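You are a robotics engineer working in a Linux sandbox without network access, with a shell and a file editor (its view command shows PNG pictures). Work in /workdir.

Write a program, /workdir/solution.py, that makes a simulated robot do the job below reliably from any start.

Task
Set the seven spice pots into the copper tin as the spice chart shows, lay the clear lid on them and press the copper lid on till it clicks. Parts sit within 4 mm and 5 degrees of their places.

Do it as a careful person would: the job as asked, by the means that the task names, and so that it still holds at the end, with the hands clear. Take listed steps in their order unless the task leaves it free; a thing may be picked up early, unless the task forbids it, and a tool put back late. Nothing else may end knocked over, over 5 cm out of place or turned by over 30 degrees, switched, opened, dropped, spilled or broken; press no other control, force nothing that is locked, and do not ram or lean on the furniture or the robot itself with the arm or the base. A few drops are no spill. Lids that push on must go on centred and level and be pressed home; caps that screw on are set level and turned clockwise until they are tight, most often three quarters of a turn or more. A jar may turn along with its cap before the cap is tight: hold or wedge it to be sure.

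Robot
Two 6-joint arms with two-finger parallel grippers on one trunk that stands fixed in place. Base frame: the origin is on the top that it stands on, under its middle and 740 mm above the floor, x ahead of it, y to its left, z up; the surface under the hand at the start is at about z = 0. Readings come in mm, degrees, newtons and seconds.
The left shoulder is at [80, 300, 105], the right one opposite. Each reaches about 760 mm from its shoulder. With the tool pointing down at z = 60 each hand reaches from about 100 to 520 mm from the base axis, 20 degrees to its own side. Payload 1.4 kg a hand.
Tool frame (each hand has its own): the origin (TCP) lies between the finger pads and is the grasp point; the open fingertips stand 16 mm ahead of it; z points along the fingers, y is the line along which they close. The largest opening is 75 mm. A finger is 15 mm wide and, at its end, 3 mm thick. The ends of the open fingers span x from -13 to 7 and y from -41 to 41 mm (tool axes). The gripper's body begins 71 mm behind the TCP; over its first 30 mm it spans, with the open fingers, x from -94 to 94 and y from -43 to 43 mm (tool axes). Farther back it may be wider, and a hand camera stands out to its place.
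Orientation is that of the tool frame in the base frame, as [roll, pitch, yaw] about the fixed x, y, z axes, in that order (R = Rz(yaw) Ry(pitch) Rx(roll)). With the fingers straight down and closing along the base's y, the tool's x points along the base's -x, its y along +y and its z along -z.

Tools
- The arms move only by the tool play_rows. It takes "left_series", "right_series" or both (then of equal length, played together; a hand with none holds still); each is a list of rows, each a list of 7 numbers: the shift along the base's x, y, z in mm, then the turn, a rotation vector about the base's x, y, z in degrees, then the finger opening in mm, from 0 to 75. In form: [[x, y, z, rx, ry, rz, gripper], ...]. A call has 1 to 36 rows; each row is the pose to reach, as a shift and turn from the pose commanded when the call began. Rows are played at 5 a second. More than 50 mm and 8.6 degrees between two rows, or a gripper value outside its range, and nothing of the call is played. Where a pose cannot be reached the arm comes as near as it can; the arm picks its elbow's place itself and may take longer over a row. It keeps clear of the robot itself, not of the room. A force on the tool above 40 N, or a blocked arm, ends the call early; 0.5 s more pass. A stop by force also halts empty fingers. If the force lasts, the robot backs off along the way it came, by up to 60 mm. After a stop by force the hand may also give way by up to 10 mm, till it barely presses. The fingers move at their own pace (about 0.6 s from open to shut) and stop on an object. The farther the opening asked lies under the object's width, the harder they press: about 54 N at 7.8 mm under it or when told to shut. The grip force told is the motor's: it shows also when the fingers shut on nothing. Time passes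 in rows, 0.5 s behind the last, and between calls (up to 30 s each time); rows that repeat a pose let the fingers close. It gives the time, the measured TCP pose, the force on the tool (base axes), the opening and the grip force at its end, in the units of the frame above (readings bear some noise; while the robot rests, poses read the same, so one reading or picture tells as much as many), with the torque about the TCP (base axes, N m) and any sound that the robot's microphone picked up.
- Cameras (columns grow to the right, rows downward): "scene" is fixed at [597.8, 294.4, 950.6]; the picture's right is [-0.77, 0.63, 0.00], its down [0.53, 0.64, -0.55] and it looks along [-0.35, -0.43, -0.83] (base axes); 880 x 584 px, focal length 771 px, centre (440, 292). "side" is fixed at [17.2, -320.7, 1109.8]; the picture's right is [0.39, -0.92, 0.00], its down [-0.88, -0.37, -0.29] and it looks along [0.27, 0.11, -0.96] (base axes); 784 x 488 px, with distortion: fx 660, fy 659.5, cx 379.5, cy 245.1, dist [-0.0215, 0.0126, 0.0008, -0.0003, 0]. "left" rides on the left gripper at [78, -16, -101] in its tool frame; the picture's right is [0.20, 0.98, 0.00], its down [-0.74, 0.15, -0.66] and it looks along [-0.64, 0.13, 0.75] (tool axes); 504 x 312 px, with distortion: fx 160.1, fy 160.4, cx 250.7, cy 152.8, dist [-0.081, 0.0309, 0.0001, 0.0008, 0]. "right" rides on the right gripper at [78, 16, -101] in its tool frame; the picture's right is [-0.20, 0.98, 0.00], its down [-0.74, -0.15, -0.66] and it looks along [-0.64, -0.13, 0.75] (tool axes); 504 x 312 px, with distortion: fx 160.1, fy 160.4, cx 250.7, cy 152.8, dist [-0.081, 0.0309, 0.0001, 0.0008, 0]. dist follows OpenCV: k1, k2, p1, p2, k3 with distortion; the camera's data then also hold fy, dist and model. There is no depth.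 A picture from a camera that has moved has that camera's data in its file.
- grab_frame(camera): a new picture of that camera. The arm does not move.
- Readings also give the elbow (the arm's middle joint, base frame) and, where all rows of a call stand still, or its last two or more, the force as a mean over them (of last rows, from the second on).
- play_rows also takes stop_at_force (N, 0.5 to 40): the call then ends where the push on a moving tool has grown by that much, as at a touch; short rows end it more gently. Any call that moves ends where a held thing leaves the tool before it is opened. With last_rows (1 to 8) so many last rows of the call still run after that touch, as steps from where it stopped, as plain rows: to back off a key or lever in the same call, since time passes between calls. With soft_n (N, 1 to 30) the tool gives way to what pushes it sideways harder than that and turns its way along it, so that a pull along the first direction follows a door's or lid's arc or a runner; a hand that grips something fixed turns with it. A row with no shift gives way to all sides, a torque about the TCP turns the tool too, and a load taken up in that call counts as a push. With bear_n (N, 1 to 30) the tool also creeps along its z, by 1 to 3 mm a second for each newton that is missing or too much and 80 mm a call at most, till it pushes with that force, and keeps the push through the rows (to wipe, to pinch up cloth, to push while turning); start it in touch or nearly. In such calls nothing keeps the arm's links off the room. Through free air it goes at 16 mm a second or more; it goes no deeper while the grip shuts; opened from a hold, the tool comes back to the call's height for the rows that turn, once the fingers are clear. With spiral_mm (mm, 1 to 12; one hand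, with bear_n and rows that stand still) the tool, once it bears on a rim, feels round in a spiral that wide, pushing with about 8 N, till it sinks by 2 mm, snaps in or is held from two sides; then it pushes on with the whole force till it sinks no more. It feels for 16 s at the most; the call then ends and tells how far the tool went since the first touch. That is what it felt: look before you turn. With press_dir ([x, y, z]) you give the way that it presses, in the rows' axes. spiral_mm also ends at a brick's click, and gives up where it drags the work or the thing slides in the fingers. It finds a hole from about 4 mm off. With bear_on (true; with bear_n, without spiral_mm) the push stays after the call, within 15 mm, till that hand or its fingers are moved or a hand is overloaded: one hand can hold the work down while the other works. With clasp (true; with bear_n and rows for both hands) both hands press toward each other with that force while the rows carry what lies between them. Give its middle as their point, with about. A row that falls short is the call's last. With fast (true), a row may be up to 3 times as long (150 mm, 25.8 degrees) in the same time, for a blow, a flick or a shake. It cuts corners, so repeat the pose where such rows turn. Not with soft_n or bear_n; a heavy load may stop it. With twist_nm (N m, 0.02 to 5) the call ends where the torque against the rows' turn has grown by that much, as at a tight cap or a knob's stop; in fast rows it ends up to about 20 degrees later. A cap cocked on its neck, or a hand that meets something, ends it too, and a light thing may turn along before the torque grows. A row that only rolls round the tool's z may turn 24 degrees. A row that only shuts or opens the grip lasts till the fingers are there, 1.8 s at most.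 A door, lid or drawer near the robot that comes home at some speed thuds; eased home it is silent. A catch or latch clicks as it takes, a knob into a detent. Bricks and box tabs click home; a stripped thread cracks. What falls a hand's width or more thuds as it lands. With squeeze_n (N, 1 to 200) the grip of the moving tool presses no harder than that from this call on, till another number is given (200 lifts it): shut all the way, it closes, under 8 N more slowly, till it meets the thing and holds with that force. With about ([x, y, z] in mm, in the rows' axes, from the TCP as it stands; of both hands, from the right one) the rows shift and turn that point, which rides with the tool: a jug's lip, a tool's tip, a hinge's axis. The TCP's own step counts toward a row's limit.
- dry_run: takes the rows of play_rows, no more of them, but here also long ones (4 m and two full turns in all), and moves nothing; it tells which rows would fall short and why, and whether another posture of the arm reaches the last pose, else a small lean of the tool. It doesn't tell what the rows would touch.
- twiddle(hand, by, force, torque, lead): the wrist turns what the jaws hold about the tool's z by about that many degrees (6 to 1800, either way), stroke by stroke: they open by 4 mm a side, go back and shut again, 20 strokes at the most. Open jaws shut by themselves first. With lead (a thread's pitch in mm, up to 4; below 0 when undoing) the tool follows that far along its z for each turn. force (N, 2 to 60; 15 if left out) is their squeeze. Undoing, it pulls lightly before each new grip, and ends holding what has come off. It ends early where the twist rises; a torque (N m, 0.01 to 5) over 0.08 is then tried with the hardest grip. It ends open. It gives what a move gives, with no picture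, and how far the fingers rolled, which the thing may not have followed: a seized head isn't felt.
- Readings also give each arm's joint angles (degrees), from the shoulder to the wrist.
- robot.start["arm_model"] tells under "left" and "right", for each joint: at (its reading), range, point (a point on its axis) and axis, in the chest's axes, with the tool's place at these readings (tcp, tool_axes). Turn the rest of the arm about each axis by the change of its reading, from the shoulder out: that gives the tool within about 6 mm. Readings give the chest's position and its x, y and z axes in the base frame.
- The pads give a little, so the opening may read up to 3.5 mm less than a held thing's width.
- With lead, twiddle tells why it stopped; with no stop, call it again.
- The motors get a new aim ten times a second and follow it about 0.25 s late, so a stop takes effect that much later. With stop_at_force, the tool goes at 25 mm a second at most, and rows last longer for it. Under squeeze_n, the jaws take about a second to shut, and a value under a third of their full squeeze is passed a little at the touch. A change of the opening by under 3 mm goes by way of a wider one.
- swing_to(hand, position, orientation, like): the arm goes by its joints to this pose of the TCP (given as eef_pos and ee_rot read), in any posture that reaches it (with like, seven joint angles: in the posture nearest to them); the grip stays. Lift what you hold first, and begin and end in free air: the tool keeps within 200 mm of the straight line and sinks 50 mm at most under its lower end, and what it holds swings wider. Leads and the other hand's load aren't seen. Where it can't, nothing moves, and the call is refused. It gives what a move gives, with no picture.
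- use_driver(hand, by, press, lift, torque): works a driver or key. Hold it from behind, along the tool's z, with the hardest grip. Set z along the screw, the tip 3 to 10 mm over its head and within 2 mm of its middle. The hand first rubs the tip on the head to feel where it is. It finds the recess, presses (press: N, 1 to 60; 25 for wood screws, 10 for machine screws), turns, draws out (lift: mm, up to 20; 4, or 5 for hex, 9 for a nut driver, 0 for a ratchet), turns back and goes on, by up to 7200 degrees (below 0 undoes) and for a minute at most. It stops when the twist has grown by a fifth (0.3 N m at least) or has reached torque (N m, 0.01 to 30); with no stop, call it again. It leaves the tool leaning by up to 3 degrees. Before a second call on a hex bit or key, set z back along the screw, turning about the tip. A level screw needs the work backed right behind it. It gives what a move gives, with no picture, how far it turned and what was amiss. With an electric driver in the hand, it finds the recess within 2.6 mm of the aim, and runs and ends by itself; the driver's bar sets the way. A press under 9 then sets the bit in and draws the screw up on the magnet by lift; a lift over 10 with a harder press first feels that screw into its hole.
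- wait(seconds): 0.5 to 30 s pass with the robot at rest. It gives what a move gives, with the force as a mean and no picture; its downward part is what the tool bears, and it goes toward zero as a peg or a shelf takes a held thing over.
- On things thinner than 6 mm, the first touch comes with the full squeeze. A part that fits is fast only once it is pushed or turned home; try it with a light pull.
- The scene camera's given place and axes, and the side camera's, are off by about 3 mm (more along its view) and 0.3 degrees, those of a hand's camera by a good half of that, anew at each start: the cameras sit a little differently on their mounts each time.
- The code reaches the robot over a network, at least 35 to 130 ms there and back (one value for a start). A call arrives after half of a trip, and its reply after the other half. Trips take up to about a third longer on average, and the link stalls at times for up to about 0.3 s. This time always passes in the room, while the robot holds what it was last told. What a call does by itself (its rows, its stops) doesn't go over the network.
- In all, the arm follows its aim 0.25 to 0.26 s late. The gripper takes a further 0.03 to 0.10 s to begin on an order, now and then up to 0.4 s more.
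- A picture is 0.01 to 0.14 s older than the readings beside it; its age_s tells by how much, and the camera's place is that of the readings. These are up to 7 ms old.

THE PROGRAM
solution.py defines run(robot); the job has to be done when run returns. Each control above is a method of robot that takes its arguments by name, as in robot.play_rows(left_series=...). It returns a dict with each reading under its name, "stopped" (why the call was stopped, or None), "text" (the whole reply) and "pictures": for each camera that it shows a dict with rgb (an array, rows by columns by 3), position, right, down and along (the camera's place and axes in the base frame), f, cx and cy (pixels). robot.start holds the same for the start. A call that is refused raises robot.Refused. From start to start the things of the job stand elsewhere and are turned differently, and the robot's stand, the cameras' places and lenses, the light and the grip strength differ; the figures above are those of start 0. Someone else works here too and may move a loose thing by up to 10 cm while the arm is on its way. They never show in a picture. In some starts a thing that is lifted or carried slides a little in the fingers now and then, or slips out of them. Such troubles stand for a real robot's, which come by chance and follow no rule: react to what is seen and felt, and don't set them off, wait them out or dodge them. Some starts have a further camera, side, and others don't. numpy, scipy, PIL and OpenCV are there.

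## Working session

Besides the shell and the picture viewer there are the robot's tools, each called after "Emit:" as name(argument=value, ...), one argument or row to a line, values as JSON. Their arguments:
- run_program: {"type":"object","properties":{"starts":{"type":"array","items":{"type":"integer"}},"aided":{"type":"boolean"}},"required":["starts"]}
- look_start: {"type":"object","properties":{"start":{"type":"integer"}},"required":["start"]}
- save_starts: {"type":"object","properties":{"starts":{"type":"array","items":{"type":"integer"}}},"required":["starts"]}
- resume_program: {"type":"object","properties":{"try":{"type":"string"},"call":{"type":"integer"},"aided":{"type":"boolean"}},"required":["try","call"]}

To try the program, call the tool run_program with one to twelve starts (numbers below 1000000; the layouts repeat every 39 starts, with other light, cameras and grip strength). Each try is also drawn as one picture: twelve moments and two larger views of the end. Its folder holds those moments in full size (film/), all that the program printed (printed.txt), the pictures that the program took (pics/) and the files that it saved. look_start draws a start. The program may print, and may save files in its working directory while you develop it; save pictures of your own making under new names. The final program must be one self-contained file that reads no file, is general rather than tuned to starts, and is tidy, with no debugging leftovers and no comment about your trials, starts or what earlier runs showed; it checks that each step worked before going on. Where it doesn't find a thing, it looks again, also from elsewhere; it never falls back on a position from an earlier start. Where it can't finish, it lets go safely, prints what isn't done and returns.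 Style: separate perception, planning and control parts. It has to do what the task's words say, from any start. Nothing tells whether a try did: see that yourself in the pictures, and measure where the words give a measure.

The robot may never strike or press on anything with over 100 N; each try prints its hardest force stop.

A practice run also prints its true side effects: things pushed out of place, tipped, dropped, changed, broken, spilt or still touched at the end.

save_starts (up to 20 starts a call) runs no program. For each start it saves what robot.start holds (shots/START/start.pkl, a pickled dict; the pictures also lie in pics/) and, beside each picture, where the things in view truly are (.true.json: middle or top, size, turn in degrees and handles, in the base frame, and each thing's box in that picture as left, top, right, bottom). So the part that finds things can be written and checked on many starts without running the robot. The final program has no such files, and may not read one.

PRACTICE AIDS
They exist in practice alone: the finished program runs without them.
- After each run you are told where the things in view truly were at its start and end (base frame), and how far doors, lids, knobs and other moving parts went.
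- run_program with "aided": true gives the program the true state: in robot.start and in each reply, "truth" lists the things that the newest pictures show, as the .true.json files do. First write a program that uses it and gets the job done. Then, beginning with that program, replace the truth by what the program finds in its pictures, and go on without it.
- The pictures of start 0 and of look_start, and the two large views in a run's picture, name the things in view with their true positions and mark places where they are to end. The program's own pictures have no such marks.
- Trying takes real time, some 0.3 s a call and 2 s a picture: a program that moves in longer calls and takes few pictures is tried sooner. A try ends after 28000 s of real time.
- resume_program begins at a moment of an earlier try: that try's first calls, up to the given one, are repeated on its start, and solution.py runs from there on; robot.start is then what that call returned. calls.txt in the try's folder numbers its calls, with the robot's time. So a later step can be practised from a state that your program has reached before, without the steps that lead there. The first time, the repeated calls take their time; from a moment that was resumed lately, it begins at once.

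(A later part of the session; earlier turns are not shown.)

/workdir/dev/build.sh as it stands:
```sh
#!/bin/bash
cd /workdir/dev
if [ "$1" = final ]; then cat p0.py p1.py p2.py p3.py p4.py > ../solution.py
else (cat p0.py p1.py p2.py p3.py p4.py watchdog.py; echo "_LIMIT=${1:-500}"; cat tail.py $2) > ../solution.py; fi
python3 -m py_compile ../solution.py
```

Emit:
run_program(
  starts=[6,9,12,21,24,27,33,38],
  aided=true,
)

```text
start 6: the program ran to its end; ended at 506 s after 411 calls; force stops 0; side effects: none; picture: runs/040_start6/film.png
truly, at the start (base frame, mm): copper spice tin middle [290.0, -200.0, 33.0], turned -90.0 degrees; salt pot middle [428.0, -184.0, 28.0], turned -178.0 degrees; turmeric pot middle [164.0, 0.0, 28.0], turned 67.0 degrees; chilli pot middle [474.0, -353.0, 28.0], turned -90.0 degrees; fennel pot middle [116.0, -157.0, 18.0], turned 7.0 degrees; mustard pot middle [150.0, -391.0, 25.0], turned 122.0 degrees; dry mango pot middle [275.0, -40.0, 28.0], turned 2.0 degrees; cumin pot middle [372.0, -350.0, 28.0], turned -90.0 degrees; clear inner lid middle [310.0, 100.0, 19.0], turned -90.0 degrees; copper window lid middle [382.0, -511.0, 32.0], turned 78.0 degrees; teak board middle [330.0, -200.0, 5.0], turned -90.0 degrees; spice chart middle [610.0, -200.0, 133.0], turned -90.0 degrees; saffron napkin middle [596.0, 191.0, 18.0], its own corners [[677.0, 276.0, 1.0], [582.0, 244.0, 1.0], [526.0, 193.0, 1.0], [648.0, 109.0, 2.0]], 30% lying open
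truly, at the end (base frame, mm): copper spice tin middle [291.0, -200.0, 33.0], turned -90.0 degrees; salt pot middle [290.0, -201.0, 32.0], turned -177.0 degrees; turmeric pot middle [343.0, -171.0, 32.0], turned 126.0 degrees; chilli pot middle [342.0, -228.0, 32.0], turned -84.0 degrees; fennel pot middle [291.0, -257.0, 32.0], turned -95.0 degrees; mustard pot middle [240.0, -229.0, 32.0], turned -153.0 degrees; dry mango pot middle [239.0, -170.0, 32.0], turned 31.0 degrees; cumin pot middle [292.0, -141.0, 32.0], turned -6.0 degrees; clear inner lid middle [290.0, -199.0, 59.0], turned -125.0 degrees; copper window lid middle [291.0, -200.0, 69.0], turned 127.0 degrees; teak board middle [330.0, -200.0, 5.0], turned -90.0 degrees; saffron napkin middle [596.0, 191.0, 18.0], its own corners [[677.0, 276.0, 1.0], [582.0, 244.0, 1.0], [526.0, 193.0, 1.0], [648.0, 109.0, 2.0]], 30% lying open; red checked tea towel middle [409.0, -745.0, 27.0], its own corners [[535.0, -781.0, 5.0], [433.0, -744.0, 1.0], [270.0, -705.0, 3.0], [407.0, -672.0, 1.0]], 18% lying open; spice chart middle [610.0, -200.0, 133.0], turned -90.0 degrees
salt: it was hemmed in, so a neighbour is set aside for now
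clear lid: it is no longer under the hand
real 648 cpu 64

start 9: the program ran to its end; ended at 482 s after 405 calls; force stops 0; side effects: none; picture: runs/040_start9/film.png
truly, at the start (base frame, mm): copper spice tin middle [290.0, -100.0, 33.0], turned -90.0 degrees; salt pot middle [457.0, -378.0, 28.0], turned 66.0 degrees; turmeric pot middle [372.0, 50.0, 28.0], turned -90.0 degrees; chilli pot middle [308.0, -234.0, 28.0], turned 3.0 degrees; fennel pot middle [291.0, 55.0, 28.0], turned 108.0 degrees; mustard pot middle [104.0, -77.0, 18.0], turned -87.0 degrees; dry mango pot middle [460.0, -78.0, 28.0], turned -68.0 degrees; cumin pot middle [433.0, -174.0, 28.0], turned 79.0 degrees; clear inner lid middle [268.0, 247.0, 19.0], turned 123.0 degrees; copper window lid middle [310.0, -405.0, 32.0], turned -90.0 degrees; saffron napkin middle [596.0, 291.0, 18.0], its own corners [[677.0, 376.0, 1.0], [582.0, 344.0, 1.0], [526.0, 293.0, 1.0], [648.0, 209.0, 2.0]], 30% lying open; teak board middle [330.0, -100.0, 5.0], turned -90.0 degrees; spice chart middle [619.0, -140.0, 133.0], turned -90.0 degrees; red checked tea towel middle [409.0, -645.0, 27.0], its own corners [[535.0, -681.0, 5.0], [433.0, -644.0, 1.0], [270.0, -605.0, 3.0], [407.0, -572.0, 1.0]], 18% lying open
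truly, at the end (base frame, mm): copper spice tin middle [285.0, -98.0, 33.0], turned -90.0 degrees; salt pot middle [285.0, -98.0, 32.0], turned 114.0 degrees; turmeric pot middle [336.0, -69.0, 32.0], turned -36.0 degrees; chilli pot middle [336.0, -127.0, 32.0], turned 60.0 degrees; fennel pot middle [285.0, -157.0, 32.0], turned -167.0 degrees; mustard pot middle [235.0, -128.0, 32.0], turned 166.0 degrees; dry mango pot middle [235.0, -68.0, 32.0], turned -123.0 degrees; cumin pot middle [285.0, -40.0, 32.0], turned -113.0 degrees; clear inner lid middle [286.0, -99.0, 59.0], turned 75.0 degrees; copper window lid middle [285.0, -98.0, 69.0], turned -24.0 degrees; red checked tea towel middle [409.0, -645.0, 27.0], its own corners [[535.0, -681.0, 5.0], [433.0, -644.0, 1.0], [270.0, -605.0, 3.0], [407.0, -572.0, 1.0]], 18% lying open; saffron napkin middle [596.0, 291.0, 18.0], its own corners [[677.0, 376.0, 1.0], [582.0, 344.0, 1.0], [526.0, 293.0, 1.0], [648.0, 209.0, 2.0]], 30% lying open; teak board middle [330.0, -100.0, 5.0], turned -90.0 degrees; spice chart middle [619.0, -140.0, 133.0], turned -90.0 degrees
chilli: it slipped out of the fingers
real 600 cpu 49

start 12: the program ran to its end; ended at 409 s after 327 calls; force stops 0; side effects: none; picture: runs/040_start12/film.png
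truly, at the start (base frame, mm): copper spice tin middle [290.0, 0.0, 33.0], turned -90.0 degrees; salt pot middle [433.0, 25.0, 28.0], turned 6.0 degrees; turmeric pot middle [341.0, 148.0, 28.0], turned 88.0 degrees; chilli pot middle [452.0, -239.0, 28.0], turned -3.0 degrees; fennel pot middle [445.0, 161.0, 28.0], turned 92.0 degrees; mustard pot middle [116.0, -78.0, 18.0], turned -64.0 degrees; dry mango pot middle [211.0, 146.0, 28.0], turned 162.0 degrees; cumin pot middle [372.0, -150.0, 28.0], turned -90.0 degrees; clear inner lid middle [319.0, 374.0, 19.0], turned 149.0 degrees; copper window lid middle [233.0, -315.0, 32.0], turned 180.0 degrees; saffron napkin middle [596.0, 391.0, 18.0], its own corners [[677.0, 476.0, 1.0], [582.0, 444.0, 1.0], [526.0, 393.0, 1.0], [648.0, 309.0, 2.0]], 30% lying open; red checked tea towel middle [409.0, -545.0, 27.0], its own corners [[535.0, -581.0, 5.0], [433.0, -544.0, 1.0], [270.0, -505.0, 3.0], [407.0, -472.0, 1.0]], 18% lying open; teak board middle [330.0, 0.0, 5.0], turned -90.0 degrees; spice chart middle [610.0, 0.0, 133.0], turned -90.0 degrees
truly, at the end (base frame, mm): copper spice tin middle [292.0, -1.0, 33.0], turned -90.0 degrees; salt pot middle [295.0, -3.0, 32.0], turned 25.0 degrees; turmeric pot middle [342.0, 27.0, 32.0], turned 81.0 degrees; chilli pot middle [342.0, -32.0, 32.0], turned 56.0 degrees; fennel pot middle [291.0, -60.0, 32.0], turned 92.0 degrees; mustard pot middle [241.0, -30.0, 32.0], turned -155.0 degrees; dry mango pot middle [242.0, 29.0, 32.0], turned -65.0 degrees; cumin pot middle [293.0, 57.0, 32.0], turned 84.0 degrees; clear inner lid middle [292.0, -2.0, 59.0], turned 78.0 degrees; copper window lid middle [292.0, -1.0, 69.0], turned -120.0 degrees; red checked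 tea towel middle [409.0, -545.0, 27.0], its own corners [[535.0, -581.0, 5.0], [433.0, -544.0, 1.0], [270.0, -505.0, 3.0], [407.0, -472.0, 1.0]], 18% lying open; teak board middle [330.0, 0.0, 5.0], turned -90.0 degrees; saffron napkin middle [596.0, 391.0, 18.0], its own corners [[677.0, 476.0, 1.0], [582.0, 444.0, 1.0], [526.0, 393.0, 1.0], [648.0, 309.0, 2.0]], 30% lying open
salt: it is no longer under the hand
real 483 cpu 32

start 21: the program ran to its end; ended at 429 s after 372 calls; force stops 0; side effects: none; picture: runs/040_start21/film.png
truly, at the start (base frame, mm): copper spice tin middle [290.0, -200.0, 33.0], turned -90.0 degrees; salt pot middle [443.0, -209.0, 28.0], turned -91.0 degrees; turmeric pot middle [459.0, -56.0, 28.0], turned -16.0 degrees; chilli pot middle [456.0, -350.0, 28.0], turned -90.0 degrees; fennel pot middle [152.0, -34.0, 26.0], turned -32.0 degrees; mustard pot middle [136.0, -168.0, 23.0], turned -107.0 degrees; dry mango pot middle [329.0, -45.0, 28.0], turned -69.0 degrees; cumin pot middle [197.0, -349.0, 28.0], turned -46.0 degrees; clear inner lid middle [315.0, 181.0, 19.0], turned 124.0 degrees; copper window lid middle [348.0, -531.0, 32.0], turned 91.0 degrees; teak board middle [330.0, -200.0, 5.0], turned -90.0 degrees; spice chart middle [627.0, -193.0, 133.0], turned -90.0 degrees; saffron napkin middle [596.0, 191.0, 18.0], its own corners [[677.0, 276.0, 1.0], [582.0, 244.0, 1.0], [526.0, 193.0, 1.0], [648.0, 109.0, 2.0]], 30% lying open
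truly, at the end (base frame, mm): copper spice tin middle [294.0, -199.0, 33.0], turned -91.0 degrees; salt pot middle [294.0, -198.0, 32.0], turned -81.0 degrees; turmeric pot middle [345.0, -170.0, 32.0], turned 169.0 degrees; chilli pot middle [344.0, -228.0, 32.0], turned -37.0 degrees; fennel pot middle [295.0, -258.0, 32.0], turned -159.0 degrees; mustard pot middle [243.0, -228.0, 32.0], turned -96.0 degrees; dry mango pot middle [244.0, -169.0, 32.0], turned -44.0 degrees; cumin pot middle [294.0, -140.0, 32.0], turned -53.0 degrees; clear inner lid middle [295.0, -200.0, 59.0], turned 171.0 degrees; copper window lid middle [294.0, -199.0, 69.0], turned 157.0 degrees; teak board middle [330.0, -200.0, 5.0], turned -90.0 degrees; saffron napkin middle [596.0, 191.0, 18.0], its own corners [[677.0, 276.0, 1.0], [582.0, 244.0, 1.0], [526.0, 193.0, 1.0], [648.0, 109.0, 2.0]], 30% lying open; red checked tea towel middle [409.0, -745.0, 27.0], its own corners [[535.0, -781.0, 5.0], [433.0, -744.0, 1.0], [270.0, -705.0, 3.0], [407.0, -672.0, 1.0]], 18% lying open; spice chart middle [627.0, -193.0, 133.0], turned -90.0 degrees
real 548 cpu 42

start 24: the program ran to its end; ended at 497 s after 406 calls; force stops 0; side effects: none; picture: runs/040_start24/film.png
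truly, at the start (base frame, mm): copper spice tin middle [290.0, 50.0, 33.0], turned -90.0 degrees; salt pot middle [288.0, -100.0, 28.0], turned -90.0 degrees; turmeric pot middle [459.0, 178.0, 28.0], turned 164.0 degrees; chilli pot middle [463.0, -154.0, 28.0], turned 67.0 degrees; fennel pot middle [190.0, 192.0, 28.0], turned -162.0 degrees; mustard pot middle [118.0, 29.0, 18.0], turned -155.0 degrees; dry mango pot middle [453.0, 58.0, 28.0], turned 171.0 degrees; cumin pot middle [468.0, -29.0, 28.0], turned -95.0 degrees; clear inner lid middle [329.0, 406.0, 19.0], turned 63.0 degrees; copper window lid middle [236.0, -260.0, 32.0], turned -9.0 degrees; red checked tea towel middle [409.0, -495.0, 27.0], its own corners [[535.0, -531.0, 5.0], [433.0, -494.0, 1.0], [270.0, -455.0, 3.0], [407.0, -422.0, 1.0]], 18% lying open; saffron napkin middle [596.0, 441.0, 18.0], its own corners [[677.0, 526.0, 1.0], [582.0, 494.0, 1.0], [526.0, 443.0, 1.0], [648.0, 359.0, 2.0]], 30% lying open; teak board middle [330.0, 50.0, 5.0], turned -90.0 degrees; spice chart middle [610.0, 50.0, 133.0], turned -90.0 degrees
truly, at the end (base frame, mm): copper spice tin middle [296.0, 49.0, 33.0], turned -90.0 degrees; salt pot middle [296.0, 50.0, 32.0], turned -17.0 degrees; turmeric pot middle [346.0, 77.0, 32.0], turned -69.0 degrees; chilli pot middle [347.0, 20.0, 32.0], turned 91.0 degrees; fennel pot middle [295.0, -9.0, 32.0], turned -120.0 degrees; mustard pot middle [244.0, 21.0, 32.0], turned 138.0 degrees; dry mango pot middle [247.0, 79.0, 32.0], turned -111.0 degrees; cumin pot middle [296.0, 108.0, 32.0], turned -17.0 degrees; clear inner lid middle [295.0, 48.0, 59.0], turned -3.0 degrees; copper window lid middle [296.0, 49.0, 69.0], turned 86.0 degrees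; red checked tea towel middle [409.0, -495.0, 27.0], its own corners [[535.0, -531.0, 5.0], [433.0, -494.0, 1.0], [270.0, -455.0, 3.0], [407.0, -422.0, 1.0]], 18% lying open; teak board middle [330.0, 50.0, 5.0], turned -90.0 degrees; saffron napkin middle [596.0, 441.0, 18.0], its own corners [[677.0, 526.0, 1.0], [582.0, 494.0, 1.0], [526.0, 443.0, 1.0], [648.0, 359.0, 2.0]], 30% lying open
salt: it was hemmed in, so a neighbour is set aside for now
real 638 cpu 50

start 27: the program ran to its end; ended at 452 s after 397 calls; force stops 0; side effects: none; picture: runs/040_start27/film.png
truly, at the start (base frame, mm): copper spice tin middle [406.0, -65.0, 33.0], turned -177.0 degrees; salt pot middle [253.0, 13.0, 28.0], turned 39.0 degrees; turmeric pot middle [461.0, 111.0, 28.0], turned -135.0 degrees; chilli pot middle [354.0, -242.0, 28.0], turned 52.0 degrees; fennel pot middle [146.0, 162.0, 25.0], turned 96.0 degrees; mustard pot middle [263.0, -130.0, 28.0], turned -93.0 degrees; dry mango pot middle [134.0, -48.0, 18.0], turned -171.0 degrees; cumin pot middle [207.0, -263.0, 28.0], turned -156.0 degrees; clear inner lid middle [361.0, 309.0, 19.0], turned 95.0 degrees; copper window lid middle [382.0, -416.0, 32.0], turned 90.0 degrees; saffron napkin middle [596.0, 341.0, 18.0], its own corners [[677.0, 426.0, 1.0], [582.0, 394.0, 1.0], [526.0, 343.0, 1.0], [648.0, 259.0, 2.0]], 30% lying open; teak board middle [330.0, -50.0, 5.0], turned -90.0 degrees; red checked tea towel middle [409.0, -595.0, 27.0], its own corners [[535.0, -631.0, 5.0], [433.0, -594.0, 1.0], [270.0, -555.0, 3.0], [407.0, -522.0, 1.0]], 18% lying open; spice chart middle [618.0, -33.0, 133.0], turned -90.0 degrees
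truly, at the end (base frame, mm): copper spice tin middle [408.0, -64.0, 33.0], turned -177.0 degrees; salt pot middle [408.0, -63.0, 32.0], turned 52.0 degrees; turmeric pot middle [457.0, -35.0, 32.0], turned -69.0 degrees; chilli pot middle [458.0, -92.0, 32.0], turned 118.0 degrees; fennel pot middle [408.0, -121.0, 32.0], turned 90.0 degrees; mustard pot middle [358.0, -93.0, 32.0], turned -16.0 degrees; dry mango pot middle [356.0, -35.0, 32.0], turned 139.0 degrees; cumin pot middle [407.0, -5.0, 32.0], turned -30.0 degrees; clear inner lid middle [409.0, -65.0, 59.0], turned 72.0 degrees; copper window lid middle [408.0, -64.0, 69.0], turned -161.0 degrees; red checked tea towel middle [409.0, -595.0, 27.0], its own corners [[535.0, -631.0, 5.0], [433.0, -594.0, 1.0], [270.0, -555.0, 3.0], [407.0, -522.0, 1.0]], 18% lying open; saffron napkin middle [596.0, 341.0, 18.0], its own corners [[677.0, 426.0, 1.0], [582.0, 394.0, 1.0], [526.0, 343.0, 1.0], [648.0, 259.0, 2.0]], 30% lying open; teak board middle [330.0, -50.0, 5.0], turned -90.0 degrees
real 597 cpu 45

start 33: the program ran to its end; ended at 484 s after 399 calls; force stops 0; side effects: none; picture: runs/040_start33/film.png
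truly, at the start (base frame, mm): copper spice tin middle [282.0, -1.0, 33.0], turned -90.0 degrees; salt pot middle [120.0, -65.0, 18.0], turned -36.0 degrees; turmeric pot middle [416.0, 147.0, 28.0], turned 93.0 degrees; chilli pot middle [448.0, -36.0, 28.0], turned -14.0 degrees; fennel pot middle [126.0, 60.0, 18.0], turned -147.0 degrees; mustard pot middle [134.0, -214.0, 24.0], turned 69.0 degrees; dry mango pot middle [136.0, 170.0, 24.0], turned 60.0 degrees; cumin pot middle [452.0, -233.0, 28.0], turned 48.0 degrees; clear inner lid middle [268.0, 343.0, 19.0], turned 124.0 degrees; copper window lid middle [300.0, -307.0, 32.0], turned -90.0 degrees; saffron napkin middle [595.0, 391.0, 18.0], its own corners [[681.0, 476.0, 1.0], [582.0, 444.0, 1.0], [525.0, 391.0, 1.0], [648.0, 310.0, 3.0]], 29% lying open; red checked tea towel middle [409.0, -545.0, 27.0], its own corners [[535.0, -581.0, 5.0], [433.0, -544.0, 1.0], [270.0, -505.0, 3.0], [407.0, -472.0, 1.0]], 18% lying open; teak board middle [322.0, -2.0, 5.0], turned -90.0 degrees; spice chart middle [619.0, 0.0, 133.0], turned -88.0 degrees
truly, at the end (base frame, mm): copper spice tin middle [282.0, -1.0, 33.0], turned -91.0 degrees; salt pot middle [285.0, -1.0, 32.0], turned -61.0 degrees; turmeric pot middle [333.0, 29.0, 32.0], turned 70.0 degrees; chilli pot middle [333.0, -30.0, 32.0], turned -8.0 degrees; fennel pot middle [283.0, -60.0, 32.0], turned -57.0 degrees; mustard pot middle [233.0, -29.0, 32.0], turned 127.0 degrees; dry mango pot middle [232.0, 30.0, 32.0], turned 167.0 degrees; cumin pot middle [282.0, 57.0, 32.0], turned -145.0 degrees; clear inner lid middle [282.0, -2.0, 59.0], turned 58.0 degrees; copper window lid middle [282.0, -1.0, 69.0], turned -18.0 degrees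; red checked tea towel middle [409.0, -545.0, 27.0], its own corners [[535.0, -581.0, 5.0], [433.0, -544.0, 1.0], [270.0, -505.0, 3.0], [407.0, -472.0, 1.0]], 18% lying open; teak board middle [322.0, -2.0, 5.0], turned -90.0 degrees; saffron napkin middle [595.0, 391.0, 18.0], its own corners [[681.0, 476.0, 1.0], [582.0, 444.0, 1.0], [525.0, 391.0, 1.0], [648.0, 310.0, 3.0]], 29% lying open
salt: it was hemmed in, so a neighbour is set aside for now
real 607 cpu 55

start 38: the program ran to its end; ended at 560 s after 437 calls; force stops 0; side effects: none; picture: runs/040_start38/film.png
truly, at the start (base frame, mm): copper spice tin middle [290.0, 100.0, 33.0], turned -90.0 degrees; salt pot middle [465.0, -26.0, 28.0], turned -104.0 degrees; turmeric pot middle [132.0, 67.0, 18.0], turned 41.0 degrees; chilli pot middle [448.0, 122.0, 28.0], turned 54.0 degrees; fennel pot middle [123.0, 195.0, 18.0], turned 175.0 degrees; mustard pot middle [285.0, -55.0, 28.0], turned 74.0 degrees; dry mango pot middle [399.0, 251.0, 28.0], turned -56.0 degrees; cumin pot middle [146.0, -135.0, 24.0], turned -128.0 degrees; clear inner lid middle [235.0, 430.0, 19.0], turned 69.0 degrees; copper window lid middle [310.0, -205.0, 32.0], turned -90.0 degrees; red checked tea towel middle [409.0, -445.0, 27.0], its own corners [[535.0, -481.0, 5.0], [433.0, -444.0, 1.0], [270.0, -405.0, 3.0], [407.0, -372.0, 1.0]], 18% lying open; teak board middle [330.0, 100.0, 5.0], turned -90.0 degrees; saffron napkin middle [596.0, 491.0, 18.0], its own corners [[677.0, 576.0, 1.0], [582.0, 544.0, 1.0], [526.0, 493.0, 1.0], [648.0, 409.0, 2.0]], 30% lying open; spice chart middle [624.0, 96.0, 133.0], turned -90.0 degrees
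truly, at the end (base frame, mm): copper spice tin middle [289.0, 99.0, 33.0], turned -90.0 degrees; salt pot middle [288.0, 99.0, 32.0], turned -81.0 degrees; turmeric pot middle [339.0, 129.0, 32.0], turned 29.0 degrees; chilli pot middle [338.0, 69.0, 32.0], turned 132.0 degrees; fennel pot middle [289.0, 40.0, 32.0], turned 152.0 degrees; mustard pot middle [237.0, 71.0, 32.0], turned 87.0 degrees; dry mango pot middle [238.0, 129.0, 32.0], turned 40.0 degrees; cumin pot middle [290.0, 158.0, 32.0], turned -70.0 degrees; clear inner lid middle [288.0, 98.0, 59.0], turned -9.0 degrees; copper window lid middle [310.0, -205.0, 32.0], turned -90.0 degrees; red checked tea towel middle [409.0, -445.0, 27.0], its own corners [[535.0, -481.0, 5.0], [433.0, -444.0, 1.0], [270.0, -405.0, 3.0], [407.0, -372.0, 1.0]], 18% lying open; teak board middle [330.0, 100.0, 5.0], turned -90.0 degrees; saffron napkin middle [596.0, 491.0, 18.0], its own corners [[677.0, 576.0, 1.0], [582.0, 544.0, 1.0], [526.0, 493.0, 1.0], [648.0, 409.0, 2.0]], 30% lying open
salt: it was hemmed in, so a neighbour is set aside for now
()
           ~~~~~~~~~~~~^^
    nap()
    ~~~^^
       ~~~~~~~~~~~~~^^^^^^^^^^^^^^^^^^^^
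  File "solution.py", line 2144, in _boom
    def _boom(*a): raise SystemExit('WATCHDOG')
                   ^^^^^^^^^^^^^^^^^^^^^^^^^^^^
SystemExit: WATCHDOG

real 703 cpu 65
```

```bash
cd /workdir/dev && ./build.sh final && mkdir -p bak41 && cp p?.py ../solution.py bak41/ && grep -n -i "watchdog\|fixture\|truth\|_log\|pickle\|DEV ONLY\|start [0-9]\|trial" ../solution.py; awk 'length>100' ../solution.py; tail -9 ../solution.py
```

```text
def run(robot):
    job = Job(robot)
    try:
        job.carry_out()
    except (Impasse, robot.Refused) as trouble:
        print(f"Stopped, {trouble}. Not done: {', '.join(job.to_do)}.")
    finally:
        job.withdraw()
```

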